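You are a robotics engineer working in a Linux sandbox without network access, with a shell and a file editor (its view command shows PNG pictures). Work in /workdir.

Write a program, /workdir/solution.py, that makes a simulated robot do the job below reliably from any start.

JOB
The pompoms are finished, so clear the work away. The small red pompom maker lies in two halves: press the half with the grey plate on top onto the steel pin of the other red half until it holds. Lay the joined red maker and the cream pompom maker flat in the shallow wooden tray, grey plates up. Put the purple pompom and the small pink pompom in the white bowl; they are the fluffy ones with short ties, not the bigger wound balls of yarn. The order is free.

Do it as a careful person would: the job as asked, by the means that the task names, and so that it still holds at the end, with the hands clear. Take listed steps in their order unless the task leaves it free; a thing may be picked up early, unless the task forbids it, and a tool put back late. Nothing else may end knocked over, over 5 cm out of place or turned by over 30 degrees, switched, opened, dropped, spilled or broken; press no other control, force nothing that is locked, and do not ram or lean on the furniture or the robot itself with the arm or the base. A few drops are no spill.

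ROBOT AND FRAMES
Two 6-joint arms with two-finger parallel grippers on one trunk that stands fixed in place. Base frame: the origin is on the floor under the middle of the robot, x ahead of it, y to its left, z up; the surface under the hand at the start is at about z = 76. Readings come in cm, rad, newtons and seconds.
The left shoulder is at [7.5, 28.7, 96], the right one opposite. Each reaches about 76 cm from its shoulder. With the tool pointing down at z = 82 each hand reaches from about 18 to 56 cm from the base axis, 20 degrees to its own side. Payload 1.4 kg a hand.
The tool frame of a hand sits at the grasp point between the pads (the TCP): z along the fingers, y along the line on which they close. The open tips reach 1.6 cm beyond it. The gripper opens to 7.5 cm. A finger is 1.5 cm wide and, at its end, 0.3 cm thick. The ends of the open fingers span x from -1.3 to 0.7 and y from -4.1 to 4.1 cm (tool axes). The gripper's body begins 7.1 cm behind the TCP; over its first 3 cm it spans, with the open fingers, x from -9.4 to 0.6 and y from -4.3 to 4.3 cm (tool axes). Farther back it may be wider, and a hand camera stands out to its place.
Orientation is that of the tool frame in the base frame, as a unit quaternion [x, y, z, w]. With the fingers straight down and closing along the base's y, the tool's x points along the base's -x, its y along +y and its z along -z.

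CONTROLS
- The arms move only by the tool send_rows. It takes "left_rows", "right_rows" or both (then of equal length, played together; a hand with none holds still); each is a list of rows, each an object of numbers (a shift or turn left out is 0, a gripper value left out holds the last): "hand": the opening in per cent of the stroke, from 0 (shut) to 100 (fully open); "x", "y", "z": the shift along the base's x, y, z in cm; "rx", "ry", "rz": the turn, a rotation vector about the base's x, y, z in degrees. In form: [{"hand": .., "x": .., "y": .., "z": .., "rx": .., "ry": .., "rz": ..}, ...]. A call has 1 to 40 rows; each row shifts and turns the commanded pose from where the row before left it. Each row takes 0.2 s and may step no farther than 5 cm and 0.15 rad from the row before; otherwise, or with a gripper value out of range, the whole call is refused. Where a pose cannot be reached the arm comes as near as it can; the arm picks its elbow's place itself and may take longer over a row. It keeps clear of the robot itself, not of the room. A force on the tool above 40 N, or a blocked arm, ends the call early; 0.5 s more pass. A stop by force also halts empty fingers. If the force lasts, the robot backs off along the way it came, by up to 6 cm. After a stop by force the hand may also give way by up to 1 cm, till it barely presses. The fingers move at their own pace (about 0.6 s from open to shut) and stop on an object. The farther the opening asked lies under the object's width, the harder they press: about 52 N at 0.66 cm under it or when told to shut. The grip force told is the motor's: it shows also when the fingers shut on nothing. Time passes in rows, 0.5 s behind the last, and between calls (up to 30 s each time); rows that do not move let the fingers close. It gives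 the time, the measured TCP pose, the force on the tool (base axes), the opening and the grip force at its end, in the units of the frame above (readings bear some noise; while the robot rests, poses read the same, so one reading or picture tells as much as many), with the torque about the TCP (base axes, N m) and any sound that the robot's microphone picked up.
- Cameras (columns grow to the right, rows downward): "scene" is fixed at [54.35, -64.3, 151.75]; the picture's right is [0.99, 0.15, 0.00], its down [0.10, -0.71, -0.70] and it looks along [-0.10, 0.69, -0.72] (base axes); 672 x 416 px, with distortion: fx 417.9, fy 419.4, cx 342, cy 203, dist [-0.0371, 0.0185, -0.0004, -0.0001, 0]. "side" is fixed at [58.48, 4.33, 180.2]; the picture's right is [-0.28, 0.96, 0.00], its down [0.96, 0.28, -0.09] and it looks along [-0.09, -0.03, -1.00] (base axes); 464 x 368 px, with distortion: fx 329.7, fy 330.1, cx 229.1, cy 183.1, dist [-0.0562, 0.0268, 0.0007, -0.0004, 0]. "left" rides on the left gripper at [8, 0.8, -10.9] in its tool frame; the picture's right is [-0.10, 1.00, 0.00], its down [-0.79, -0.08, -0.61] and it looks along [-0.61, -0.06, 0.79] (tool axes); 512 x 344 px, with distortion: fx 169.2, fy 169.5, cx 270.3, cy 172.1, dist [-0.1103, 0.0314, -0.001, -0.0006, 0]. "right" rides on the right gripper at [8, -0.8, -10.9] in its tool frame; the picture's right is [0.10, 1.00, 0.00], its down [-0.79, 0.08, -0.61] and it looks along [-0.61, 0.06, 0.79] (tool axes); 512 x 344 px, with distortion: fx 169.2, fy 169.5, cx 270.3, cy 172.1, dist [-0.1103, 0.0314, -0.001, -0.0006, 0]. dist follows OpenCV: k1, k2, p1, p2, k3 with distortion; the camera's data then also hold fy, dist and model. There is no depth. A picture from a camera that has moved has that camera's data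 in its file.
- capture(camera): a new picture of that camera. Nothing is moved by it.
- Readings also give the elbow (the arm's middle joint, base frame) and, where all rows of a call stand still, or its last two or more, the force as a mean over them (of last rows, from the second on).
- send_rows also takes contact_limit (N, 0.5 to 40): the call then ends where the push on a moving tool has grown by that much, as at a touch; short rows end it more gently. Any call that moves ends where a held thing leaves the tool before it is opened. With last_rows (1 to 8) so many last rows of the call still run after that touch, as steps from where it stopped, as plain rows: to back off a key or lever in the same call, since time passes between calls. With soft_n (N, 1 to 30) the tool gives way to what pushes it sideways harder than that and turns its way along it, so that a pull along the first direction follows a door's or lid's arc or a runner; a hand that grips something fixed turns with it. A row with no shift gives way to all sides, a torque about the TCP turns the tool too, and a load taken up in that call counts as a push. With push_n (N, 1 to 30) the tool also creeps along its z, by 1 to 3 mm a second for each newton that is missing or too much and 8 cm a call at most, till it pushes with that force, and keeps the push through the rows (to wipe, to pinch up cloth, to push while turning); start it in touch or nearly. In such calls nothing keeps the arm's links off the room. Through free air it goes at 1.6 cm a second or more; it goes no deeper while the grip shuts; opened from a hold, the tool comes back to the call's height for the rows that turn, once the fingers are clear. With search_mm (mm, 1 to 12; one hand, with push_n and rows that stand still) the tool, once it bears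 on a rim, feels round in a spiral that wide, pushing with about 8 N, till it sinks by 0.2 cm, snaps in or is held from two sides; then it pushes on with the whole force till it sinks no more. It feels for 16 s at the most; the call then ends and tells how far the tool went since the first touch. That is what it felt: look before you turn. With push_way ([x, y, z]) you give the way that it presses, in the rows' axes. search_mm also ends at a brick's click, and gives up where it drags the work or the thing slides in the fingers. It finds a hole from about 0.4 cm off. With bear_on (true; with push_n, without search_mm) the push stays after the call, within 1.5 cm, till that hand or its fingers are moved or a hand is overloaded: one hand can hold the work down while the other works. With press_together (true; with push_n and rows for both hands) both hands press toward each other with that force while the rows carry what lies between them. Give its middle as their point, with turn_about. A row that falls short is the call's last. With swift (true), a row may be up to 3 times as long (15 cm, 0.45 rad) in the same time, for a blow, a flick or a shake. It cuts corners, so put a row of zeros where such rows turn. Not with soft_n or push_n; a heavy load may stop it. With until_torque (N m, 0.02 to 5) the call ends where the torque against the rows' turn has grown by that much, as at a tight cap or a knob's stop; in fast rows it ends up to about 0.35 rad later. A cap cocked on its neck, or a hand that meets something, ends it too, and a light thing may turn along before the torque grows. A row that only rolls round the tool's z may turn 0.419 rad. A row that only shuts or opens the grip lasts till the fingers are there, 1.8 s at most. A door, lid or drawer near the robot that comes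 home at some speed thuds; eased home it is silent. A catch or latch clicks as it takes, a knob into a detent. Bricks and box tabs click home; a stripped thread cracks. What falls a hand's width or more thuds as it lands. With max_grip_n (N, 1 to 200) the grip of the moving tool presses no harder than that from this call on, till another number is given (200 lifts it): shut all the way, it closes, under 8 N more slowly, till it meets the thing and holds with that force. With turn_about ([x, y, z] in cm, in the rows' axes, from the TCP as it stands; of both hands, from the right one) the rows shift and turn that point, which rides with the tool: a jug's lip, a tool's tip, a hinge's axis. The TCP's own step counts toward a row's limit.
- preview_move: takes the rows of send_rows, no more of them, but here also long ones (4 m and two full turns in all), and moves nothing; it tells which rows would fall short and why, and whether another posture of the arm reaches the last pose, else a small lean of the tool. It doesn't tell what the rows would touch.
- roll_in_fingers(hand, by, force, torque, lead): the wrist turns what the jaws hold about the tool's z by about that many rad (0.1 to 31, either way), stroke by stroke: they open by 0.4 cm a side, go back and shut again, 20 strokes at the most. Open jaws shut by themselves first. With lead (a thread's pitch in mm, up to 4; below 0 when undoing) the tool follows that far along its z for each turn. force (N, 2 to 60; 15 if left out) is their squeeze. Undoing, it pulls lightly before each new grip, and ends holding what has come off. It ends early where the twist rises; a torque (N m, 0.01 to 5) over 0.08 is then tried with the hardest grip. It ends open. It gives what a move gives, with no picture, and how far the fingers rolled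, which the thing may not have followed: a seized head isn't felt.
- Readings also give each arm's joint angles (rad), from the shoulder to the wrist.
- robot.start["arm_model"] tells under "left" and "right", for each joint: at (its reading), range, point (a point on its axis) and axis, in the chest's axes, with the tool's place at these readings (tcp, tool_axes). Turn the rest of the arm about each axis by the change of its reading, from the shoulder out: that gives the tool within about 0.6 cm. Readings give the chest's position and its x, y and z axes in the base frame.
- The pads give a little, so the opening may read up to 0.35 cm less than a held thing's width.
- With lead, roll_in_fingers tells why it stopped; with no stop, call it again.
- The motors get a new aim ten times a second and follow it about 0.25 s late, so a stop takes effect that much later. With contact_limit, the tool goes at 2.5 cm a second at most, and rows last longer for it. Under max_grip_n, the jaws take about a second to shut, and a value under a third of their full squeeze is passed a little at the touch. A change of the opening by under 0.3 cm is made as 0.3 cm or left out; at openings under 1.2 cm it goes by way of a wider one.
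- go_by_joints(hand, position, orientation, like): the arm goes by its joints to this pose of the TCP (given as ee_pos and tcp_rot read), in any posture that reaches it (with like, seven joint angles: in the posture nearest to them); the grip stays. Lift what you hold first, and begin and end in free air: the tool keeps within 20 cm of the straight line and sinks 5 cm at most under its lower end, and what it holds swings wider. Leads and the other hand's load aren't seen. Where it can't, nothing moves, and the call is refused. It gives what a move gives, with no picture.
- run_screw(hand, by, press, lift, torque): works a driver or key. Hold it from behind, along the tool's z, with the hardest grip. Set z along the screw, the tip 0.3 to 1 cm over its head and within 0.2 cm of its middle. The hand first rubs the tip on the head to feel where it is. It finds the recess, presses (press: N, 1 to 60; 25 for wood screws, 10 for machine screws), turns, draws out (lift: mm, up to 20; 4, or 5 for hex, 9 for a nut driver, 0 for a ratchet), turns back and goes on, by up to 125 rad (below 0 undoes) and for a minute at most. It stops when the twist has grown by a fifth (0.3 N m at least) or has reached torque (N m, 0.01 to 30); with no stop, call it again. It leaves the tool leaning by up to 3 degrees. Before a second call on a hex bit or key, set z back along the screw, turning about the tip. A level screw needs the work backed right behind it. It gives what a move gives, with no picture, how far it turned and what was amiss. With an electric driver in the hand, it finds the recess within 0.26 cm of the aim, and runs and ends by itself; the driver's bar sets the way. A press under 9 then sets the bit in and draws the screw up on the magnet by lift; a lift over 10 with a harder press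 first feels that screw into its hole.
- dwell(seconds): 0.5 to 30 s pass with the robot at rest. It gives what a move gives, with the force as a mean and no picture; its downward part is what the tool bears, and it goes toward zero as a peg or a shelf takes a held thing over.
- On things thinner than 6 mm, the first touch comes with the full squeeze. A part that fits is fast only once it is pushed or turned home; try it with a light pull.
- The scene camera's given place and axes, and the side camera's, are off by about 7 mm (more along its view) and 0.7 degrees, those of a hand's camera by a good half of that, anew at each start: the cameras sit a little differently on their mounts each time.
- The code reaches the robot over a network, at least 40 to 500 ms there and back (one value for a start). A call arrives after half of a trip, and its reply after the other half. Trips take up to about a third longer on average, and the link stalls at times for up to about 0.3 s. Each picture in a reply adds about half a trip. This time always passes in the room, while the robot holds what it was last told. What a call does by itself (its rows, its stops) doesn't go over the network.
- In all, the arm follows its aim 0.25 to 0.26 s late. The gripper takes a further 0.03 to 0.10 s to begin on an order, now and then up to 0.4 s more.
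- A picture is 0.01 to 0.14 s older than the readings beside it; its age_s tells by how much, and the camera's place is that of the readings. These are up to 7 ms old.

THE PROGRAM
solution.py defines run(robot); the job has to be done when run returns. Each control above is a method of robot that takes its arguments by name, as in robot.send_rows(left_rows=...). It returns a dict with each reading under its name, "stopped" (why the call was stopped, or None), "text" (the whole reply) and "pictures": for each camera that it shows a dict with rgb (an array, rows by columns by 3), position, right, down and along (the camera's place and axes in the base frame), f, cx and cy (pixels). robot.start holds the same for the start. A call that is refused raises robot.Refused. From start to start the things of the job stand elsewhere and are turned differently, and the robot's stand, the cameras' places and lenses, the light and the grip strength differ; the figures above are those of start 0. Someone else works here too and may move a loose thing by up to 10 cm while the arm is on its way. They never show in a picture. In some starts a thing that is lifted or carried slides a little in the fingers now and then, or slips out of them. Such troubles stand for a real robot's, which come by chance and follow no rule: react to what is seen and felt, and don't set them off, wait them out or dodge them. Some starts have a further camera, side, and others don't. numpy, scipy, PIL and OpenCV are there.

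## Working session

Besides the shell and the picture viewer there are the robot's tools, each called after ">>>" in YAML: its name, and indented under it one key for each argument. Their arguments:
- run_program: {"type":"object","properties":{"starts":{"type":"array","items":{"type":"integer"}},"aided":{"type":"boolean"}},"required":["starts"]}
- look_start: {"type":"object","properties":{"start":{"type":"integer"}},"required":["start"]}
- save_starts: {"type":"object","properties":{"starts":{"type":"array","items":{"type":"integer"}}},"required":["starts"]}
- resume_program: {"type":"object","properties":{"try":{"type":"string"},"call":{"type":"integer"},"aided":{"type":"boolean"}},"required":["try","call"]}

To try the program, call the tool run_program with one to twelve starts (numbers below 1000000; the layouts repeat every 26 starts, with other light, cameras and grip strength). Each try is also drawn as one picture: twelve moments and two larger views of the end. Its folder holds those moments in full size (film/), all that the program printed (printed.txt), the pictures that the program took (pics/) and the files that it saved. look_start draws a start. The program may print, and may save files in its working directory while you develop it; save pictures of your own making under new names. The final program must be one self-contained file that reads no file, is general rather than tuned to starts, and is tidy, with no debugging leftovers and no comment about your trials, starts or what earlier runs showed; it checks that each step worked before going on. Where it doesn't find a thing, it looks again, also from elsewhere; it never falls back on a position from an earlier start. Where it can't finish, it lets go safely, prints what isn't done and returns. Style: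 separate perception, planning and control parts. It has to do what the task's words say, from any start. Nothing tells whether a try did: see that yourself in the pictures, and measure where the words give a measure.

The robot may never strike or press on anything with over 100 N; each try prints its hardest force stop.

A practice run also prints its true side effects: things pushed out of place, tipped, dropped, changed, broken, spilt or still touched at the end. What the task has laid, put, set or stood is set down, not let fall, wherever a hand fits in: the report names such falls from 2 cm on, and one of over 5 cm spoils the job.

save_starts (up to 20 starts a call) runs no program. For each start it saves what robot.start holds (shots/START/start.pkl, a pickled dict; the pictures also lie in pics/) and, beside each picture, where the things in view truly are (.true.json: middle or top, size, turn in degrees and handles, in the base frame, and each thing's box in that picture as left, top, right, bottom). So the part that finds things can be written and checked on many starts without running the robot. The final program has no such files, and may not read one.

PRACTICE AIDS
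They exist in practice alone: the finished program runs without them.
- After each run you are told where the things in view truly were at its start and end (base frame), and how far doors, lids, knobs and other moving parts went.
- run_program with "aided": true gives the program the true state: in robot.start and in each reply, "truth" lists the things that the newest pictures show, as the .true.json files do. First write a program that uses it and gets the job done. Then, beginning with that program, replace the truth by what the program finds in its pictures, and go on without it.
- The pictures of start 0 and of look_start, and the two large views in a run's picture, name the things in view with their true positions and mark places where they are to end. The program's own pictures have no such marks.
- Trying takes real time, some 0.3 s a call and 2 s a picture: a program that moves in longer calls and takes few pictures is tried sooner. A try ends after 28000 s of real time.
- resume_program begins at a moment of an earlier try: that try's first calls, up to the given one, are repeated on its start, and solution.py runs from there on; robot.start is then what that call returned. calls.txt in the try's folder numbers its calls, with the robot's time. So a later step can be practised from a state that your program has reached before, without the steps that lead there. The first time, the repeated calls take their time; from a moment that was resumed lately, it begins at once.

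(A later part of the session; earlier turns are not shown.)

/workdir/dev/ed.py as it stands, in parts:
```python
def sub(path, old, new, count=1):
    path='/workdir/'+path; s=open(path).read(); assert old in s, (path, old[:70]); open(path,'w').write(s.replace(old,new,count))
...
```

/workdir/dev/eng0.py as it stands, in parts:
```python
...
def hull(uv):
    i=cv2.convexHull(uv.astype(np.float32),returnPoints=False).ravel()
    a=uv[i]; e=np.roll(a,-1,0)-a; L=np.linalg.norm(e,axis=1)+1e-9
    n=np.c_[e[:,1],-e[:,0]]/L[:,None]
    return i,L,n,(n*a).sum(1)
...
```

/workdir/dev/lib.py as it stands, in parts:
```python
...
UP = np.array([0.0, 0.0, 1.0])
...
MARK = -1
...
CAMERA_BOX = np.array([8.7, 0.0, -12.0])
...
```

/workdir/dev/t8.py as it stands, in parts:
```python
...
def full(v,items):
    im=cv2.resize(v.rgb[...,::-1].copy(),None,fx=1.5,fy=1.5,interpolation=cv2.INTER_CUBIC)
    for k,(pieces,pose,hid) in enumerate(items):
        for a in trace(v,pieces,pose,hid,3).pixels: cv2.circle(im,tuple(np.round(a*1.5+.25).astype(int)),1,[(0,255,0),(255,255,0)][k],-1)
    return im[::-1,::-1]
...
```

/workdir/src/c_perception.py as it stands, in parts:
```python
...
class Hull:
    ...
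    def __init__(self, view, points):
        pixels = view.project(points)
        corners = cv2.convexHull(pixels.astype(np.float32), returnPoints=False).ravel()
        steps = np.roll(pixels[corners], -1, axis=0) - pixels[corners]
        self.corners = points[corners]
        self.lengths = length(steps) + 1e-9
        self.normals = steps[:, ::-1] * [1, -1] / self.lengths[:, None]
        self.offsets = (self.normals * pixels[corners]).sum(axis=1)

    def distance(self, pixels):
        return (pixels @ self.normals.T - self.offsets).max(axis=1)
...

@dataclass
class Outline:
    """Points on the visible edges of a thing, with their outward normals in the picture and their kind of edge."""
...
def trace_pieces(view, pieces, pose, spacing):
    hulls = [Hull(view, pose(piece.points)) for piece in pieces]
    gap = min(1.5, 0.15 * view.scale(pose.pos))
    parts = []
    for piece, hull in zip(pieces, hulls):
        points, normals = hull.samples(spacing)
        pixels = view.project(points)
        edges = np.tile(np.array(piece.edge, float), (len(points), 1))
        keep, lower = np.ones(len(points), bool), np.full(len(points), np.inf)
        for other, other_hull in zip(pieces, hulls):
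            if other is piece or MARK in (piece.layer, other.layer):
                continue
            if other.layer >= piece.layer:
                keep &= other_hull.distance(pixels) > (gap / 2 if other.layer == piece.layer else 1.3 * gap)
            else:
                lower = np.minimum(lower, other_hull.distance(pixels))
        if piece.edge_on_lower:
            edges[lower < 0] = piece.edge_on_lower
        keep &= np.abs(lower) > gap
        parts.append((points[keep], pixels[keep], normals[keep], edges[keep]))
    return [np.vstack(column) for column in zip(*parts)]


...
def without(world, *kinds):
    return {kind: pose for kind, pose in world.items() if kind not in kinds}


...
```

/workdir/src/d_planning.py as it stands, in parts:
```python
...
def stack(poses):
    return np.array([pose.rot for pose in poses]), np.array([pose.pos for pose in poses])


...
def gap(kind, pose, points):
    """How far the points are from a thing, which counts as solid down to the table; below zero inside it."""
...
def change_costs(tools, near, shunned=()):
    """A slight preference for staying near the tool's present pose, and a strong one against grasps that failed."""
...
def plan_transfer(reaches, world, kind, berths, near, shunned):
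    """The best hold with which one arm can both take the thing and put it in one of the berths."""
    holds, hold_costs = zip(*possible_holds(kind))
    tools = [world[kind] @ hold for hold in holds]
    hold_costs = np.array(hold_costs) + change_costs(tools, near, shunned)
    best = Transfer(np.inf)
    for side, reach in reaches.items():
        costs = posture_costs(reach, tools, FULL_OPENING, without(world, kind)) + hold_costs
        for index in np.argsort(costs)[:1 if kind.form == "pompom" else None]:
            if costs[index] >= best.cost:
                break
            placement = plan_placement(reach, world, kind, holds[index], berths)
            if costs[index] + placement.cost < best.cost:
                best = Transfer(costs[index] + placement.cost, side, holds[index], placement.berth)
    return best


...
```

View /workdir/v/s.png

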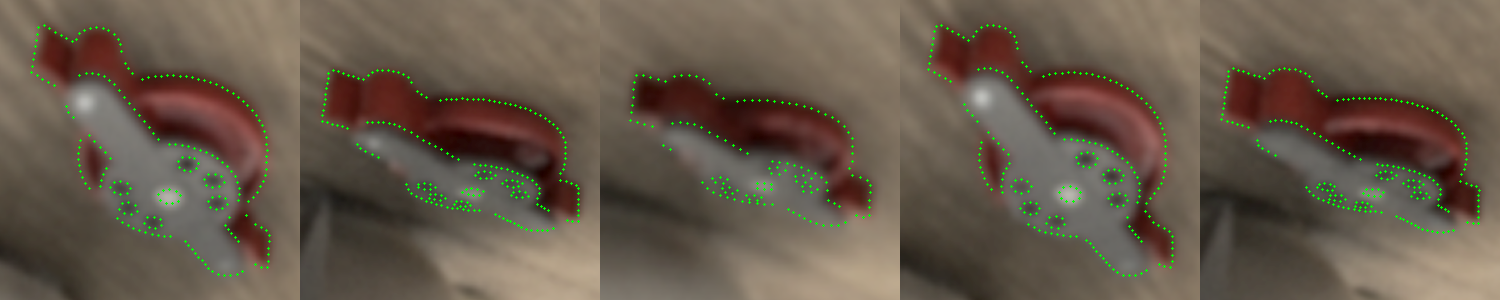

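```bash
cd /workdir && (python3 dev/t3.py "range(40)" 2>&1 | tail -12 | cut -c1-200) && cd dev && python3 - <<'EOF'
from ed import *
sub('src/c_perception.py','''        self.offsets = (self.normals * pixels[corners]).sum(axis=1)
''','''        self.offsets = (self.normals * pixels[corners]).sum(axis=1)
        self.width = (self.offsets - (pixels[corners] @ self.normals.T).min(axis=0)).min()
''')
sub('src/c_perception.py','''        keep, lower = np.ones(len(points), bool), np.full(len(points), np.inf)
''','''        keep, lower = np.full(len(points), piece.layer != MARK or hull.width > 2.5), np.full(len(points), np.inf)
''')
sub('src/d_planning.py','''@dataclass
class Transfer:''','''def sight_costs(tools, point, obstacles):
    """What speaks against these tool poses if something is in the way of the camera's last look at the point."""
    rots, places = stack(tools)
    eyes = (places + rots @ CAMERA_BOX + 4.0 * UP)[:, None]
    lines = eyes + np.linspace(0.1, 0.8, 10)[:, None] * (point - eyes)
    return 3.0 * sum(gap(kind, pose, lines).min(axis=1) < 0 for kind, pose in obstacles.items())


@dataclass
class Transfer:''')
sub('src/d_planning.py','''    hold_costs = np.array(hold_costs) + change_costs(tools, near, shunned)
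''','''    obstacles = without(world, kind)
    hold_costs += change_costs(tools, near, shunned) + sight_costs(tools, world[kind](kind.middle), obstacles)
''')
sub('src/d_planning.py','''FULL_OPENING, without(world, kind)) + hold_costs''','''FULL_OPENING, obstacles) + hold_costs''')
EOF
cd /workdir && dev/build.sh dev/trace.py && (python3 dev/t3.py "range(40)" 2>&1 | tail -12 | cut -c1-200)
```

```text
     2 scene 0 nan 0 0.0 [ 31. -11.]
     5 side 0 nan 0 0.0 [54. 44.]
     14 scene 0 nan 0 0.57 [ 45. -13.]
     22 side 0 nan 0 0.0 [ 45. -14.]
     24 side 0 nan 0 0.25 [54. 47.]
     28 side 0 nan 0 0.0 [ 32. -13.]
cream score [0.49 0.59 0.69 0.76 0.8 ] err [0.11 0.33 0.85 1.81 4.16] yaw [0.   0.07 0.51 1.29 3.43] false [0.   0.08 0.23 0.43 0.55] t 0.54
purple score [0.65 0.83 0.9  0.96 0.97] err [0.11 0.29 0.82 1.85 4.32] yaw [0. 0. 0. 0. 0.] false [0.   0.   0.02 0.21 0.32] t 0.04
pink score [0.78 0.82 0.89 0.92 0.97] err [0.12 0.29 0.84 1.99 3.88] yaw [0. 0. 0. 0. 0.] false [0. 0. 0. 0. 0.] t 0.03
bowl score [0.67 0.9  0.94 0.98 0.99] err [0.1  0.3  0.86 1.91 4.66] yaw [0. 0. 0. 0. 0.] false [0.11 0.15 0.21 0.26 0.29] t 0.09
tray score [0.34 0.73 0.85 0.94 0.99] err [0.14 0.37 0.83 1.87 4.19] yaw [1.000e-02 5.000e-02 2.900e-01 6.500e-01 8.974e+01] false [0.27 0.31 0.43 0.57 0.65] t 0.96
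     1 side 0.34 4.2 90 0.45 [33. 24.]
     2 scene 0 nan 0 0.0 [ 31. -11.]
     5 side 0 nan 0 0.28 [55. 46.]
     14 scene 0 nan 0 0.61 [ 45. -13.]
     22 side 0 nan 0 0.0 [ 45. -14.]
     24 side 0 nan 0 0.25 [54. 47.]
     28 side 0 nan 0 0.0 [ 32. -13.]
cream score [0.57 0.64 0.71 0.78 0.83] err [0.11 0.32 0.83 1.83 4.17] yaw [0.   0.08 0.52 1.27 1.89] false [0.   0.09 0.24 0.42 0.53] t 0.56
purple score [0.65 0.83 0.9  0.96 0.97] err [0.11 0.29 0.82 1.85 4.32] yaw [0. 0. 0. 0. 0.] false [0.   0.   0.02 0.21 0.32] t 0.04
pink score [0.78 0.82 0.89 0.92 0.97] err [0.12 0.29 0.84 1.99 3.88] yaw [0. 0. 0. 0. 0.] false [0. 0. 0. 0. 0.] t 0.03
bowl score [0.67 0.9  0.94 0.98 0.99] err [0.1  0.3  0.86 1.91 4.66] yaw [0. 0. 0. 0. 0.] false [0.11 0.15 0.21 0.26 0.29] t 0.09
tray score [0.34 0.73 0.85 0.94 0.99] err [0.14 0.37 0.83 1.87 4.19] yaw [1.000e-02 5.000e-02 2.900e-01 6.500e-01 8.974e+01] false [0.27 0.31 0.43 0.57 0.65] t 1.0
     1 side 0.34 4.2 90 0.45 [33. 24.]
```

>>> run_program:
  starts: [26,27,28,29,30,31,32,33,34,35,36,37]
  aided: true

```text
start 26: the program ran to its end; ended at 609 s after 391 calls; force stops 0; side effects: none; picture: runs/020_start26/film.png
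truly, at the start (base frame, cm): pompom maker middle [51.8, -3.1, 76.8], turned 114.0 degrees; wooden tray top [41.0, 17.2, 76.3], turned 95.0 degrees; pompom middle [70.9, -5.2, 78.6]; bowl top [68.4, -25.9, 76.8], turned 67.0 degrees; pompom middle [58.3, 15.0, 78.0]; pompom maker half middle [46.0, -17.0, 76.8], turned -90.0 degrees; red first upper arch middle [45.3, -17.4, 76.5], turned to 0.0 degrees (shut 0.0, open 180.0); wooden tray middle [41.0, 17.2, 77.5], turned 95.0 degrees; red second upper arch middle [46.7, -16.7, 76.5], turned to 0.0 degrees (shut 0.0, open 180.0); red second lower arch middle [51.3, -3.7, 77.1], turned to 0.0 degrees (shut 0.0, open 180.0); red first lower arch middle [52.3, -2.5, 77.1], turned to 0.0 degrees (shut 0.0, open 180.0); cream first upper arch middle [60.9, 0.7, 78.1], turned to 0.0 degrees (shut 0.0, open 180.0); pompom maker half middle [62.0, 1.0, 78.5], turned -90.0 degrees; cream first lower arch middle [60.9, 0.7, 77.2], turned to 0.0 degrees (shut 0.0, open 180.0); cream second upper arch middle [63.1, 1.3, 78.1], turned to 0.0 degrees (shut 0.0, open 180.0); cream second lower arch middle [63.1, 1.3, 77.2], turned to 0.0 degrees (shut 0.0, open 180.0)
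truly, at the end (base frame, cm): wooden tray top [41.0, 17.2, 76.3], turned 95.0 degrees; pompom middle [69.8, -26.0, 79.4]; pompom middle [64.7, -25.8, 79.9]; cream first upper arch middle [40.1, 22.9, 78.5], turned to 0.0 degrees (shut 0.0, open 180.0); pompom maker half middle [41.2, 22.7, 78.9], turned -118.0 degrees; cream first lower arch middle [40.1, 22.9, 77.6], turned to 0.0 degrees (shut 0.0, open 180.0); cream second upper arch middle [42.4, 22.4, 78.5], turned to 0.0 degrees (shut 0.0, open 180.0); cream second lower arch middle [42.4, 22.4, 77.6], turned to 0.0 degrees (shut 0.0, open 180.0); wooden tray middle [41.0, 17.2, 77.5], turned 95.0 degrees; orange first upper arch middle [59.9, 45.4, 78.1], turned to 0.0 degrees (shut 0.0, open 180.0); orange first lower arch middle [59.9, 45.4, 77.2], turned to 0.0 degrees (shut 0.0, open 180.0); pompom maker half middle [61.5, 45.5, 78.5], turned -98.0 degrees; pompom maker half middle [38.6, 10.4, 78.9], turned -71.0 degrees; red second upper arch middle [39.1, 11.0, 78.6], turned to 0.0 degrees (shut 0.0, open 180.0); red first lower arch middle [39.1, 11.0, 77.5], turned to 0.0 degrees (shut 0.0, open 180.0); red first upper arch middle [38.1, 9.9, 78.6], turned to 0.0 degrees (shut 0.0, open 180.0)
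truly, parts that move: red first upper arch turns from 0 (shut) to 180 (open) degrees: 0 at the start, 0 to 0 on the way, 0 at the end; red second upper arch turns from 0 (shut) to 180 (open) degrees: 0 at the start, 0 to 0 on the way, 0 at the end; red second lower arch turns from 0 (shut) to 180 (open) degrees: 0 at the start, 0 to 0 on the way, 0 at the end; red first lower arch turns from 0 (shut) to 180 (open) degrees: 0 at the start, 0 to 0 on the way, 0 at the end; cream first upper arch turns from 0 (shut) to 180 (open) degrees: 0 at the start, 0 to 0 on the way, 0 at the end; cream first lower arch turns from 0 (shut) to 180 (open) degrees: 0 at the start, 0 to 0 on the way, 0 at the end; cream second upper arch turns from 0 (shut) to 180 (open) degrees: 0 at the start, 0 to 0 on the way, 0 at the end; cream second lower arch turns from 0 (shut) to 180 (open) degrees: 0 at the start, 0 to 0 on the way, 0 at the end
Done: both makers lie in the tray and both pompoms in the bowl.
calls 391 pictures 52 time 609.2 cpu 40

start 27: the program ran to its end; ended at 422 s after 285 calls; force stops 0; side effects: none; picture: runs/020_start27/film.png
truly, at the start (base frame, cm): pompom maker middle [39.1, -7.9, 76.8], turned 98.0 degrees; wooden tray top [38.1, 19.8, 76.3], turned -79.0 degrees; pompom middle [70.9, -10.2, 78.6]; bowl top [66.3, -27.4, 76.8], turned -7.0 degrees; pompom middle [58.3, 10.0, 78.0]; wooden tray middle [38.1, 19.8, 77.5], turned -79.0 degrees; red second lower arch middle [38.5, -8.3, 77.1], turned to 0.0 degrees (shut 0.0, open 180.0); red first lower arch middle [39.7, -7.5, 77.1], turned to 0.0 degrees (shut 0.0, open 180.0); red first upper arch middle [45.3, -22.4, 76.5], turned to 0.0 degrees (shut 0.0, open 180.0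); pompom maker half middle [46.0, -22.0, 76.8], turned -90.0 degrees; red second upper arch middle [46.7, -21.7, 76.5], turned to 0.0 degrees (shut 0.0, open 180.0); cream first upper arch middle [60.9, -4.3, 78.1], turned to 0.0 degrees (shut 0.0, open 180.0); pompom maker half middle [62.0, -4.0, 78.5], turned -90.0 degrees; cream first lower arch middle [60.9, -4.3, 77.2], turned to 0.0 degrees (shut 0.0, open 180.0); pompom tie middle [63.0, 7.3, 76.4]
truly, at the end (base frame, cm): wooden tray top [38.1, 19.8, 76.3], turned -79.0 degrees; pompom maker middle [35.8, 25.6, 77.2], turned -123.0 degrees; pompom middle [68.0, -27.4, 79.7]; bowl top [66.3, -27.4, 76.8], turned -7.0 degrees; pompom middle [62.7, -27.6, 80.2]; cream first upper arch middle [34.7, 25.9, 78.5], turned to 0.0 degrees (shut 0.0, open 180.0); pompom maker half middle [35.8, 25.6, 78.9], turned -123.0 degrees; cream first lower arch middle [34.7, 25.9, 77.6], turned to 0.0 degrees (shut 0.0, open 180.0); cream second upper arch middle [36.9, 25.3, 78.5], turned to 0.0 degrees (shut 0.0, open 180.0); cream second lower arch middle [36.9, 25.3, 77.6], turned to 0.0 degrees (shut 0.0, open 180.0); wooden tray middle [38.1, 19.8, 77.5], turned -79.0 degrees; pompom maker half middle [36.5, 12.7, 78.9], turned -64.0 degrees; red second upper arch middle [37.0, 13.3, 78.6], turned to 0.0 degrees (shut 0.0, open 180.0); red second lower arch middle [37.0, 13.3, 77.5], turned to 0.0 degrees (shut 0.0, open 180.0); red first upper arch middle [36.0, 12.1, 78.6], turned to 0.0 degrees (shut 0.0, open 180.0); red first lower arch middle [36.1, 12.1, 77.5], turned to 0.0 degrees (shut 0.0, open 180.0)
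truly, parts that move: red second lower arch turns from 0 (shut) to 180 (open) degrees: 0 at the start, 0 to 0 on the way, 0 at the end; red first lower arch turns from 0 (shut) to 180 (open) degrees: 0 at the start, 0 to 0 on the way, 0 at the end; red first upper arch turns from 0 (shut) to 180 (open) degrees: 0 at the start, 0 to 0 on the way, 0 at the end; red second upper arch turns from 0 (shut) to 180 (open) degrees: 0 at the start, 0 to 0 on the way, 0 at the end; cream first upper arch turns from 0 (shut) to 180 (open) degrees: 0 at the start, 0 to 0 on the way, 0 at the end; cream first lower arch turns from 0 (shut) to 180 (open) degrees: 0 at the start, 0 to 0 on the way, 0 at the end; orange first upper arch turns from 0 (shut) to 180 (open) degrees: 0 at the start, 0 to 0 on the way, 0 at the end; orange first lower arch turns from 0 (shut) to 180 (open) degrees: 0 at the start, 0 to 0 on the way, 0 at the end
Done: both makers lie in the tray and both pompoms in the bowl.
calls 285 pictures 38 time 421.6 cpu 27

start 28: the program ran to its end; ended at 582 s after 297 calls; force stops 0; side effects: none; picture: runs/020_start28/film.png
truly, at the start (base frame, cm): pompom maker middle [32.4, -11.5, 76.8], turned -81.0 degrees; wooden tray top [32.1, 7.7, 76.3], turned -10.0 degrees; pompom middle [60.9, -10.2, 78.6]; bowl top [57.4, -28.2, 76.8], turned 143.0 degrees; pompom middle [48.3, 10.0, 78.0]; wooden tray middle [32.1, 7.7, 77.5], turned -10.0 degrees; red first lower arch middle [31.8, -12.0, 77.1], turned to 0.0 degrees (shut 0.0, open 180.0); pompom maker half middle [36.0, -22.0, 76.8], turned -90.0 degrees; red second lower arch middle [33.0, -11.1, 77.1], turned to 0.0 degrees (shut 0.0, open 180.0); red first upper arch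 middle [35.3, -22.4, 76.5], turned to 0.0 degrees (shut 0.0, open 180.0); red second upper arch middle [36.7, -21.7, 76.5], turned to 0.0 degrees (shut 0.0, open 180.0); cream first upper arch middle [50.9, -4.3, 78.1], turned to 0.0 degrees (shut 0.0, open 180.0); pompom maker half middle [52.0, -4.0, 78.5], turned -90.0 degrees; pompom tie middle [53.0, 7.3, 76.4]; cream first lower arch middle [50.9, -4.3, 77.2], turned to 0.0 degrees (shut 0.0, open 180.0); cream second upper arch middle [53.1, -3.7, 78.1], turned to 0.0 degrees (shut 0.0, open 180.0)
truly, at the end (base frame, cm): pompom maker middle [26.3, 9.2, 77.2], turned 146.0 degrees; wooden tray top [32.1, 7.7, 76.3], turned -10.0 degrees; pompom maker middle [38.8, 6.9, 77.2], turned -130.0 degrees; pompom middle [58.3, -29.0, 79.4]; bowl top [57.4, -28.2, 76.8], turned 143.0 degrees; pompom middle [48.3, 10.0, 78.0]; orange first upper arch middle [49.9, 40.4, 78.1], turned to 0.0 degrees (shut 0.0, open 180.0); orange first lower arch middle [49.9, 40.4, 77.2], turned to 0.0 degrees (shut 0.0, open 180.0); pompom maker half middle [51.5, 40.5, 78.5], turned -98.0 degrees; comb middle [47.5, 58.0, 76.2], turned -82.0 degrees; pompom maker middle [51.5, 40.5, 76.8], turned -98.0 degrees; orange second upper arch middle [53.1, 40.6, 78.1], turned to -0.0 degrees (shut 0.0, open 180.0); orange second lower arch middle [53.1, 40.6, 77.2], turned to -0.0 degrees (shut 0.0, open 180.0); index card middle [47.5, -65.5, 76.1], turned -87.0 degrees; pompom hanging loop middle [55.5, -31.6, 78.2]; red second upper arch middle [26.5, 9.9, 78.6], turned to 0.0 degrees (shut 0.0, open 180.0)
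truly, parts that move: red first lower arch turns from 0 (shut) to 180 (open) degrees: 0 at the start, 0 to 0 on the way, 0 at the end; red second lower arch turns from 0 (shut) to 180 (open) degrees: 0 at the start, 0 to 0 on the way, 0 at the end; red first upper arch turns from 0 (shut) to 180 (open) degrees: 0 at the start, 0 to 0 on the way, 0 at the end; red second upper arch turns from 0 (shut) to 180 (open) degrees: 0 at the start, 0 to 0 on the way, 0 at the end; cream first upper arch turns from 0 (shut) to 180 (open) degrees: 0 at the start, 0 to 0 on the way, 0 at the end; cream first lower arch turns from 0 (shut) to 180 (open) degrees: 0 at the start, 0 to 0 on the way, 0 at the end; cream second upper arch turns from 0 (shut) to 180 (open) degrees: 0 at the start, 0 to 0 on the way, 0 at the end; orange first upper arch turns from 0 (shut) to 180 (open) degrees: 0 at the start, 0 to 0 on the way, 0 at the end
Looking again: the pink pompom is out of reach.
Looking again: the pink pompom is out of reach.
Looking again: the pink pompom is out of reach.
Looking again: the pink pompom is out of reach.
Looking again: the pink pompom is out of reach.
Looking again: the pink pompom is out of reach.
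Looking again: the pink pompom is out of reach.
Looking again: the pink pompom is not to be seen.
Looking again: the pink pompom is not to be seen.
Not done: the pink pompom is not in the white bowl.
calls 297 pictures 66 time 582.1 cpu 49

start 29: the program ran to its end; ended at 556 s after 289 calls; force stops 0; side effects: none; picture: runs/020_start29/film.png
truly, at the start (base frame, cm): pompom maker middle [43.0, -10.3, 76.8], turned 144.0 degrees; wooden tray top [32.8, 19.9, 76.3], turned -49.0 degrees; pompom middle [65.9, -10.2, 78.6]; bowl top [68.4, -27.8, 76.8], turned 179.0 degrees; pompom middle [53.3, 10.0, 78.0]; pompom maker half middle [41.0, -22.0, 76.8], turned -90.0 degrees; wooden tray middle [32.8, 19.9, 77.5], turned -49.0 degrees; red first upper arch middle [40.3, -22.4, 76.5], turned to 0.0 degrees (shut 0.0, open 180.0); red second upper arch middle [41.7, -21.7, 76.5], turned to 0.0 degrees (shut 0.0, open 180.0); red second lower arch middle [42.9, -11.1, 77.1], turned to 0.0 degrees (shut 0.0, open 180.0); red first lower arch middle [43.1, -9.6, 77.1], turned to 0.0 degrees (shut 0.0, open 180.0); cream first upper arch middle [55.9, -4.3, 78.1], turned to 0.0 degrees (shut 0.0, open 180.0); pompom maker half middle [57.0, -4.0, 78.5], turned -90.0 degrees; cream first lower arch middle [55.9, -4.3, 77.2], turned to 0.0 degrees (shut 0.0, open 180.0); cream second upper arch middle [58.1, -3.7, 78.1], turned to 0.0 degrees (shut 0.0, open 180.0); pompom tie middle [58.0, 7.3, 76.4]
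truly, at the end (base frame, cm): wooden tray top [32.8, 19.9, 76.3], turned -49.0 degrees; pompom middle [70.0, -27.4, 79.5]; bowl top [68.4, -27.8, 76.8], turned 179.0 degrees; pompom middle [65.2, -29.2, 79.7]; pompom maker half middle [29.0, 24.6, 78.9], turned -93.0 degrees; cream first upper arch middle [27.9, 24.4, 78.5], turned to 0.0 degrees (shut 0.0, open 180.0); cream second upper arch middle [30.1, 24.9, 78.5], turned to 0.0 degrees (shut 0.0, open 180.0); cream first lower arch middle [27.9, 24.4, 77.6], turned to 0.0 degrees (shut 0.0, open 180.0); cream second lower arch middle [30.1, 24.9, 77.6], turned to 0.0 degrees (shut 0.0, open 180.0); wooden tray middle [32.8, 19.9, 77.5], turned -49.0 degrees; orange first upper arch middle [54.9, 40.4, 78.1], turned to 0.0 degrees (shut 0.0, open 180.0); orange first lower arch middle [54.9, 40.4, 77.2], turned to 0.0 degrees (shut 0.0, open 180.0); comb middle [52.5, 58.0, 76.2], turned -82.0 degrees; pompom maker half middle [56.5, 40.5, 78.5], turned -98.0 degrees; red second upper arch middle [34.7, 14.5, 78.6], turned to 0.0 degrees (shut 0.0, open 180.0); pompom maker half middle [34.4, 13.8, 78.9], turned -50.0 degrees
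truly, parts that move: red first upper arch turns from 0 (shut) to 180 (open) degrees: 0 at the start, 0 to 0 on the way, -0 at the end; red second upper arch turns from 0 (shut) to 180 (open) degrees: 0 at the start, 0 to 0 on the way, 0 at the end; red second lower arch turns from 0 (shut) to 180 (open) degrees: 0 at the start, 0 to 0 on the way, -0 at the end; red first lower arch turns from 0 (shut) to 180 (open) degrees: 0 at the start, 0 to 0 on the way, 0 at the end; cream first upper arch turns from 0 (shut) to 180 (open) degrees: 0 at the start, 0 to 0 on the way, 0 at the end; cream first lower arch turns from 0 (shut) to 180 (open) degrees: 0 at the start, 0 to 0 on the way, 0 at the end; cream second upper arch turns from 0 (shut) to 180 (open) degrees: 0 at the start, 0 to 0 on the way, 0 at the end; orange first upper arch turns from 0 (shut) to 180 (open) degrees: 0 at the start, 0 to 0 on the way, 0 at the end
Done: both makers lie in the tray and both pompoms in the bowl.
calls 289 pictures 39 time 556.0 cpu 28

start 30: the program ran to its end; ended at 708 s after 441 calls; force stops 0; side effects: none; picture: runs/020_start30/film.png
truly, at the start (base frame, cm): pompom maker middle [46.6, -2.3, 76.8], turned 54.0 degrees; wooden tray top [32.1, 37.0, 76.3], turned 116.0 degrees; pompom maker middle [57.0, 6.0, 76.8], turned -90.0 degrees; pompom middle [65.9, -0.2, 78.6]; bowl top [60.0, -22.1, 76.8], turned 24.0 degrees; pompom middle [53.3, 20.0, 78.0]; pompom maker half middle [41.0, -12.0, 76.8], turned -90.0 degrees; red first upper arch middle [40.3, -12.4, 76.5], turned to 0.0 degrees (shut 0.0, open 180.0); red second upper arch middle [41.7, -11.7, 76.5], turned to 0.0 degrees (shut 0.0, open 180.0); wooden tray middle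 [32.1, 37.0, 77.5], turned 116.0 degrees; red second lower arch middle [45.8, -2.2, 77.1], turned to 0.0 degrees (shut 0.0, open 180.0); red first lower arch middle [47.4, -2.4, 77.1], turned to 0.0 degrees (shut 0.0, open 180.0); cream first upper arch middle [55.9, 5.7, 78.1], turned to 0.0 degrees (shut 0.0, open 180.0); pompom maker half middle [57.0, 6.0, 78.5], turned -90.0 degrees; cream first lower arch middle [55.9, 5.7, 77.2], turned to 0.0 degrees (shut 0.0, open 180.0); pompom tie middle [58.0, 17.3, 76.4]
truly, at the end (base frame, cm): wooden tray top [32.1, 37.0, 76.3], turned 116.0 degrees; pompom middle [61.2, -22.1, 79.4]; bowl top [60.0, -22.1, 76.8], turned 24.0 degrees; pompom middle [56.3, -22.7, 80.2]; pompom maker half middle [29.5, 42.5, 78.9], turned -34.0 degrees; red second upper arch middle [29.6, 43.3, 78.6], turned to 0.0 degrees (shut 0.0, open 180.0); red first upper arch middle [29.4, 41.8, 78.6], turned to 0.0 degrees (shut 0.0, open 180.0); red first lower arch middle [29.6, 43.3, 77.5], turned to 0.0 degrees (shut 0.0, open 180.0); red second lower arch middle [29.4, 41.8, 77.5], turned to 0.0 degrees (shut 0.0, open 180.0); wooden tray middle [32.1, 37.0, 77.5], turned 116.0 degrees; cream second upper arch middle [35.6, 32.8, 78.5], turned to 0.0 degrees (shut 0.0, open 180.0); pompom maker half middle [35.9, 31.7, 78.9], turned -1.0 degrees; cream second lower arch middle [35.6, 32.8, 77.6], turned to 0.0 degrees (shut 0.0, open 180.0); cream first upper arch middle [36.2, 30.6, 78.5], turned to 0.0 degrees (shut 0.0, open 180.0); cream first lower arch middle [36.2, 30.6, 77.6], turned to 0.0 degrees (shut 0.0, open 180.0); orange first upper arch middle [54.9, 50.4, 78.1], turned to 0.0 degrees (shut 0.0, open 180.0)
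truly, parts that move: red first upper arch turns from 0 (shut) to 180 (open) degrees: 0 at the start, 0 to 0 on the way, 0 at the end; red second upper arch turns from 0 (shut) to 180 (open) degrees: 0 at the start, 0 to 0 on the way, 0 at the end; red second lower arch turns from 0 (shut) to 180 (open) degrees: 0 at the start, 0 to 0 on the way, 0 at the end; red first lower arch turns from 0 (shut) to 180 (open) degrees: 0 at the start, 0 to 0 on the way, 0 at the end; cream first upper arch turns from 0 (shut) to 180 (open) degrees: 0 at the start, 0 to 0 on the way, 0 at the end; cream first lower arch turns from 0 (shut) to 180 (open) degrees: 0 at the start, 0 to 0 on the way, 0 at the end; cream second upper arch turns from 0 (shut) to 180 (open) degrees: 0 at the start, 0 to 0 on the way, 0 at the end; cream second lower arch turns from 0 (shut) to 180 (open) degrees: 0 at the start, 0 to 0 on the way, 0 at the end
Done: both makers lie in the tray and both pompoms in the bowl.
calls 441 pictures 62 time 708.0 cpu 59

start 31: the program ran to its end; ended at 468 s after 329 calls; force stops 0; side effects: none; picture: runs/020_start31/film.png
truly, at the start (base frame, cm): pompom maker middle [32.2, -0.2, 76.8], turned 178.0 degrees; wooden tray top [35.9, 30.8, 76.3], turned -62.0 degrees; pompom middle [65.9, -5.2, 78.6]; bowl top [62.0, -26.3, 76.8], turned 116.0 degrees; pompom middle [53.3, 15.0, 78.0]; red second lower arch middle [32.5, -0.9, 77.1], turned to 0.0 degrees (shut 0.0, open 180.0); red first lower arch middle [31.9, 0.5, 77.1], turned to 0.0 degrees (shut 0.0, open 180.0); pompom maker half middle [41.0, -17.0, 76.8], turned -90.0 degrees; red first upper arch middle [40.3, -17.3, 76.5], turned to 0.0 degrees (shut 0.0, open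 180.0); red second upper arch middle [41.7, -16.7, 76.5], turned to 0.0 degrees (shut 0.0, open 180.0); wooden tray middle [35.9, 30.8, 77.5], turned -62.0 degrees; cream first upper arch middle [55.9, 0.7, 78.1], turned to 0.0 degrees (shut 0.0, open 180.0); pompom maker half middle [57.0, 1.0, 78.5], turned -90.0 degrees; cream first lower arch middle [55.9, 0.7, 77.2], turned to 0.0 degrees (shut 0.0, open 180.0); pompom tie middle [58.0, 12.3, 76.4]; cream second upper arch middle [58.1, 1.3, 78.1], turned to 0.0 degrees (shut 0.0, open 180.0)
truly, at the end (base frame, cm): wooden tray top [35.9, 30.8, 76.3], turned -62.0 degrees; pompom middle [63.5, -25.9, 79.6]; bowl top [62.0, -26.3, 76.8], turned 116.0 degrees; pompom middle [58.4, -26.5, 80.1]; pompom maker half middle [33.4, 36.4, 78.9], turned -92.0 degrees; red first upper arch middle [32.7, 36.1, 78.6], turned to 0.0 degrees (shut 0.0, open 180.0); red second upper arch middle [34.1, 36.8, 78.6], turned to 0.0 degrees (shut 0.0, open 180.0); red second lower arch middle [32.8, 36.0, 77.5], turned to 0.0 degrees (shut 0.0, open 180.0); red first lower arch middle [34.0, 36.9, 77.5], turned to 0.0 degrees (shut 0.0, open 180.0); wooden tray middle [35.9, 30.8, 77.5], turned -62.0 degrees; cream first upper arch middle [38.2, 25.9, 78.5], turned to 0.0 degrees (shut 0.0, open 180.0); pompom maker half middle [39.3, 25.6, 78.9], turned -120.0 degrees; cream first lower arch middle [38.2, 25.9, 77.6], turned to 0.0 degrees (shut 0.0, open 180.0); cream second upper arch middle [40.4, 25.3, 78.5], turned to 0.0 degrees (shut 0.0, open 180.0); cream second lower arch middle [40.4, 25.3, 77.6], turned to 0.0 degrees (shut 0.0, open 180.0); orange first upper arch middle [54.9, 45.4, 78.1], turned to 0.0 degrees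 (shut 0.0, open 180.0)
truly, parts that move: red second lower arch turns from 0 (shut) to 180 (open) degrees: 0 at the start, 0 to 0 on the way, 0 at the end; red first lower arch turns from 0 (shut) to 180 (open) degrees: 0 at the start, 0 to 0 on the way, 0 at the end; red first upper arch turns from 0 (shut) to 180 (open) degrees: 0 at the start, 0 to 0 on the way, 0 at the end; red second upper arch turns from 0 (shut) to 180 (open) degrees: 0 at the start, 0 to 0 on the way, 0 at the end; cream first upper arch turns from 0 (shut) to 180 (open) degrees: 0 at the start, 0 to 0 on the way, 0 at the end; cream first lower arch turns from 0 (shut) to 180 (open) degrees: 0 at the start, 0 to 0 on the way, 0 at the end; cream second upper arch turns from 0 (shut) to 180 (open) degrees: 0 at the start, 0 to 0 on the way, 0 at the end; orange first upper arch turns from 0 (shut) to 180 (open) degrees: 0 at the start, 0 to 0 on the way, 0 at the end
Done: both makers lie in the tray and both pompoms in the bowl.
calls 329 pictures 46 time 467.7 cpu 37

start 32: the program ran to its end; ended at 576 s after 402 calls; force stops 0; side effects: none; picture: runs/020_start32/film.png
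truly, at the start (base frame, cm): pompom maker middle [36.1, -0.2, 76.8], turned 121.0 degrees; wooden tray top [41.3, 24.5, 76.3], turned 156.0 degrees; pompom middle [70.9, -5.2, 78.6]; bowl top [63.8, -27.1, 76.8], turned -73.0 degrees; pompom middle [58.3, 15.0, 78.0]; red first lower arch middle [36.5, 0.4, 77.1], turned to 0.0 degrees (shut 0.0, open 180.0); red second lower arch middle [35.7, -0.8, 77.1], turned to 0.0 degrees (shut 0.0, open 180.0); wooden tray middle [41.3, 24.5, 77.5], turned 156.0 degrees; pompom maker half middle [46.0, -17.0, 76.8], turned -90.0 degrees; red first upper arch middle [45.3, -17.3, 76.5], turned to 0.0 degrees (shut 0.0, open 180.0); red second upper arch middle [46.7, -16.7, 76.5], turned to 0.0 degrees (shut 0.0, open 180.0); cream first upper arch middle [60.9, 0.7, 78.1], turned to 0.0 degrees (shut 0.0, open 180.0); pompom maker half middle [62.0, 1.0, 78.5], turned -90.0 degrees; cream first lower arch middle [60.9, 0.7, 77.2], turned to 0.0 degrees (shut 0.0, open 180.0); pompom tie middle [63.0, 12.3, 76.4]; cream second upper arch middle [63.1, 1.3, 78.1], turned to 0.0 degrees (shut 0.0, open 180.0)
truly, at the end (base frame, cm): wooden tray top [41.3, 24.5, 76.3], turned 156.0 degrees; pompom middle [65.2, -27.6, 79.5]; bowl top [63.8, -27.1, 76.8], turned -73.0 degrees; pompom middle [59.8, -27.3, 80.2]; pompom maker half middle [35.9, 27.1, 78.9], turned 66.0 degrees; red second upper arch middle [35.2, 27.1, 78.6], turned to 0.0 degrees (shut 0.0, open 180.0); red first upper arch middle [36.7, 27.2, 78.6], turned to 0.0 degrees (shut 0.0, open 180.0); red first lower arch middle [35.2, 27.2, 77.5], turned to 0.0 degrees (shut 0.0, open 180.0); red second lower arch middle [36.7, 27.1, 77.5], turned to 0.0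 degrees (shut 0.0, open 180.0); wooden tray middle [41.3, 24.5, 77.5], turned 156.0 degrees; pompom maker half middle [45.6, 23.0, 78.9], turned -77.0 degrees; cream first upper arch middle [44.6, 22.5, 78.5], turned to 0.0 degrees (shut 0.0, open 180.0); cream second upper arch middle [46.6, 23.6, 78.5], turned to 0.0 degrees (shut 0.0, open 180.0); cream first lower arch middle [44.6, 22.5, 77.6], turned to 0.0 degrees (shut 0.0, open 180.0); cream second lower arch middle [46.6, 23.6, 77.6], turned to 0.0 degrees (shut 0.0, open 180.0); orange first upper arch middle [59.9, 45.4, 78.1], turned to 0.0 degrees (shut 0.0, open 180.0)
truly, parts that move: red first lower arch turns from 0 (shut) to 180 (open) degrees: 0 at the start, 0 to 0 on the way, 0 at the end; red second lower arch turns from 0 (shut) to 180 (open) degrees: 0 at the start, 0 to 0 on the way, 0 at the end; red first upper arch turns from 0 (shut) to 180 (open) degrees: 0 at the start, 0 to 0 on the way, 0 at the end; red second upper arch turns from 0 (shut) to 180 (open) degrees: 0 at the start, 0 to 0 on the way, 0 at the end; cream first upper arch turns from 0 (shut) to 180 (open) degrees: 0 at the start, 0 to 0 on the way, 0 at the end; cream first lower arch turns from 0 (shut) to 180 (open) degrees: 0 at the start, 0 to 0 on the way, 0 at the end; cream second upper arch turns from 0 (shut) to 180 (open) degrees: 0 at the start, 0 to 0 on the way, 0 at the end; orange first upper arch turns from 0 (shut) to 180 (open) degrees: 0 at the start, 0 to 0 on the way, 0 at the end
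Done: both makers lie in the tray and both pompoms in the bowl.
calls 402 pictures 53 time 575.5 cpu 40

start 33: the program ran to its end; ended at 750 s after 467 calls; force stops 1, the hardest at 40 N; side effects: none; picture: runs/020_start33/film.png
truly, at the start (base frame, cm): pompom maker middle [51.0, -17.0, 76.8], turned 7.0 degrees; wooden tray top [33.9, 25.7, 76.3], turned -46.0 degrees; pompom middle [65.9, -10.2, 78.6]; bowl top [58.9, -32.2, 76.8], turned 99.0 degrees; pompom middle [53.3, 10.0, 78.0]; wooden tray middle [33.9, 25.7, 77.5], turned -46.0 degrees; pompom maker half middle [41.0, -22.0, 76.8], turned -90.0 degrees; red first upper arch middle [40.3, -22.4, 76.5], turned to 0.0 degrees (shut 0.0, open 180.0); pompom tie middle [58.0, 7.3, 76.4]; cream first upper arch middle [55.9, -4.3, 78.1], turned to 0.0 degrees (shut 0.0, open 180.0); pompom maker half middle [57.0, -4.0, 78.5], turned -90.0 degrees; cream first lower arch middle [55.9, -4.3, 77.2], turned to 0.0 degrees (shut 0.0, open 180.0); red second upper arch middle [41.7, -21.7, 76.5], turned to 0.0 degrees (shut 0.0, open 180.0); index card middle [52.5, -65.5, 76.1], turned -87.0 degrees; cream second upper arch middle [58.1, -3.7, 78.1], turned to 0.0 degrees (shut 0.0, open 180.0); cream second lower arch middle [58.1, -3.7, 77.2], turned to 0.0 degrees (shut 0.0, open 180.0)
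truly, at the end (base frame, cm): wooden tray top [33.9, 25.8, 76.3], turned -46.0 degrees; pompom middle [60.9, -32.0, 79.7]; bowl top [58.9, -32.2, 76.8], turned 99.0 degrees; pompom middle [55.4, -32.2, 80.1]; pompom maker half middle [29.6, 30.3, 78.9], turned -107.0 degrees; red first upper arch middle [28.8, 30.2, 78.6], turned to 0.0 degrees (shut 0.0, open 180.0); red second upper arch middle [30.3, 30.5, 78.6], turned to 0.0 degrees (shut 0.0, open 180.0); red first lower arch middle [28.9, 30.1, 77.5], turned to 0.0 degrees (shut 0.0, open 180.0); red second lower arch middle [30.3, 30.6, 77.5], turned to 0.0 degrees (shut 0.0, open 180.0); wooden tray middle [33.9, 25.8, 77.5], turned -46.0 degrees; cream first upper arch middle [37.2, 22.2, 78.5], turned to 0.0 degrees (shut 0.0, open 180.0); pompom maker half middle [38.4, 21.9, 78.9], turned -121.0 degrees; cream first lower arch middle [37.2, 22.2, 77.6], turned to 0.0 degrees (shut 0.0, open 180.0); cream second upper arch middle [39.5, 21.6, 78.5], turned to 0.0 degrees (shut 0.0, open 180.0); cream second lower arch middle [39.5, 21.6, 77.6], turned to 0.0 degrees (shut 0.0, open 180.0); orange first upper arch middle [54.9, 40.4, 78.1], turned to 0.0 degrees (shut 0.0, open 180.0)
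truly, parts that move: red first upper arch turns from 0 (shut) to 180 (open) degrees: 0 at the start, 0 to 0 on the way, 0 at the end; cream first upper arch turns from 0 (shut) to 180 (open) degrees: 0 at the start, 0 to 0 on the way, 0 at the end; cream first lower arch turns from 0 (shut) to 180 (open) degrees: 0 at the start, 0 to 0 on the way, 0 at the end; red second upper arch turns from 0 (shut) to 180 (open) degrees: 0 at the start, 0 to 0 on the way, 0 at the end; cream second upper arch turns from 0 (shut) to 180 (open) degrees: 0 at the start, 0 to 0 on the way, 0 at the end; cream second lower arch turns from 0 (shut) to 180 (open) degrees: 0 at the start, 0 to 0 on the way, 0 at the end; orange first upper arch turns from 0 (shut) to 180 (open) degrees: 0 at the start, 0 to 0 on the way, 0 at the end; orange first lower arch turns from 0 (shut) to 180 (open) degrees: 0 at the start, 0 to 0 on the way, 0 at the end
Looking again: the left arm was stopped: stopped in row 1 (left hand): the force on the tool passed its limit at 40 N (the readings are from after the stop); the commanded pose is now the measured one.
Done: both makers lie in the tray and both pompoms in the bowl.
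calls 467 pictures 67 time 750.0 cpu 56

start 34: the program ran to its end; ended at 796 s after 447 calls; force stops 0; side effects: none; picture: runs/020_start34/film.png
truly, at the start (base frame, cm): pompom maker middle [41.5, -2.2, 76.8], turned -22.0 degrees; wooden tray top [42.0, 18.1, 76.3], turned -171.0 degrees; pompom middle [70.9, -10.2, 78.6]; bowl top [66.4, -27.3, 76.8], turned 103.0 degrees; pompom middle [58.3, 10.0, 78.0]; red first lower arch middle [41.6, -3.0, 77.1], turned to 0.0 degrees (shut 0.0, open 180.0); red second lower arch middle [41.4, -1.4, 77.1], turned to 0.0 degrees (shut 0.0, open 180.0); wooden tray middle [42.0, 18.1, 77.5], turned -171.0 degrees; pompom maker half middle [46.0, -22.0, 76.8], turned -90.0 degrees; red first upper arch middle [45.3, -22.4, 76.5], turned to 0.0 degrees (shut 0.0, open 180.0); red second upper arch middle [46.7, -21.7, 76.5], turned to 0.0 degrees (shut 0.0, open 180.0); cream first upper arch middle [60.9, -4.3, 78.1], turned to 0.0 degrees (shut 0.0, open 180.0); pompom maker half middle [62.0, -4.0, 78.5], turned -90.0 degrees; cream first lower arch middle [60.9, -4.3, 77.2], turned to 0.0 degrees (shut 0.0, open 180.0)
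truly, at the end (base frame, cm): wooden tray top [41.9, 17.9, 76.3], turned -171.0 degrees; pompom middle [67.7, -27.4, 79.6]; bowl top [66.4, -27.3, 76.8], turned 103.0 degrees; pompom middle [62.4, -27.0, 80.2]; cream first upper arch middle [35.6, 17.7, 78.5], turned to 0.0 degrees (shut 0.0, open 180.0); pompom maker half middle [36.8, 17.5, 78.9], turned -119.0 degrees; cream first lower arch middle [35.6, 17.7, 77.6], turned to 0.0 degrees (shut 0.0, open 180.0); cream second upper arch middle [37.9, 17.2, 78.5], turned to 0.0 degrees (shut 0.0, open 180.0); cream second lower arch middle [37.9, 17.2, 77.6], turned to 0.0 degrees (shut 0.0, open 180.0); wooden tray middle [41.9, 17.9, 77.5], turned -171.0 degrees; red second upper arch middle [47.0, 19.3, 78.6], turned to 0.0 degrees (shut 0.0, open 180.0); pompom maker half middle [47.7, 19.0, 78.9], turned 38.0 degrees; red second lower arch middle [47.0, 19.3, 77.5], turned to 0.0 degrees (shut 0.0, open 180.0); comb middle [57.5, 58.0, 76.2], turned -82.0 degrees; orange first upper arch middle [59.9, 40.4, 78.1], turned to 0.0 degrees (shut 0.0, open 180.0); red first upper arch middle [48.4, 18.7, 78.6], turned to -0.0 degrees (shut 0.0, open 180.0)
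truly, parts that move: red first lower arch turns from 0 (shut) to 180 (open) degrees: 0 at the start, 0 to 0 on the way, -0 at the end; red second lower arch turns from 0 (shut) to 180 (open) degrees: 0 at the start, 0 to 0 on the way, 0 at the end; red first upper arch turns from 0 (shut) to 180 (open) degrees: 0 at the start, 0 to 0 on the way, -0 at the end; red second upper arch turns from 0 (shut) to 180 (open) degrees: 0 at the start, 0 to 0 on the way, 0 at the end; cream first upper arch turns from 0 (shut) to 180 (open) degrees: 0 at the start, 0 to 0 on the way, 0 at the end; cream first lower arch turns from 0 (shut) to 180 (open) degrees: 0 at the start, 0 to 0 on the way, 0 at the end; orange first upper arch turns from 0 (shut) to 180 (open) degrees: 0 at the start, 0 to 0 on the way, 0 at the end; orange first lower arch turns from 0 (shut) to 180 (open) degrees: 0 at the start, 0 to 0 on the way, 0 at the end
Done: both makers lie in the tray and both pompoms in the bowl.
calls 447 pictures 59 time 796.0 cpu 50

start 35: the program ran to its end; ended at 570 s after 380 calls; force stops 0; side effects: none; picture: runs/020_start35/film.png
truly, at the start (base frame, cm): pompom maker middle [52.8, 4.7, 76.8], turned 95.0 degrees; wooden tray top [39.4, 25.9, 76.3], turned -127.0 degrees; pompom middle [70.9, -10.2, 78.6]; bowl top [72.1, -28.6, 76.8], turned -34.0 degrees; pompom middle [58.3, 10.0, 78.0]; wooden tray middle [39.4, 25.9, 77.5], turned -127.0 degrees; pompom maker half middle [46.0, -22.0, 76.8], turned -90.0 degrees; red first upper arch middle [45.3, -22.4, 76.5], turned to 0.0 degrees (shut 0.0, open 180.0); red second upper arch middle [46.7, -21.7, 76.5], turned to 0.0 degrees (shut 0.0, open 180.0); red second lower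 arch middle [52.2, 4.3, 77.1], turned to 0.0 degrees (shut 0.0, open 180.0); red first lower arch middle [53.4, 5.1, 77.1], turned to 0.0 degrees (shut 0.0, open 180.0); orange first upper arch middle [59.9, 40.4, 78.1], turned to 0.0 degrees (shut 0.0, open 180.0); orange first lower arch middle [59.9, 40.4, 77.2], turned to 0.0 degrees (shut 0.0, open 180.0); comb middle [57.5, 58.0, 76.2], turned -82.0 degrees; pompom maker half middle [61.5, 40.5, 78.5], turned -98.0 degrees; cream first upper arch middle [60.9, -4.3, 78.1], turned to 0.0 degrees (shut 0.0, open 180.0)
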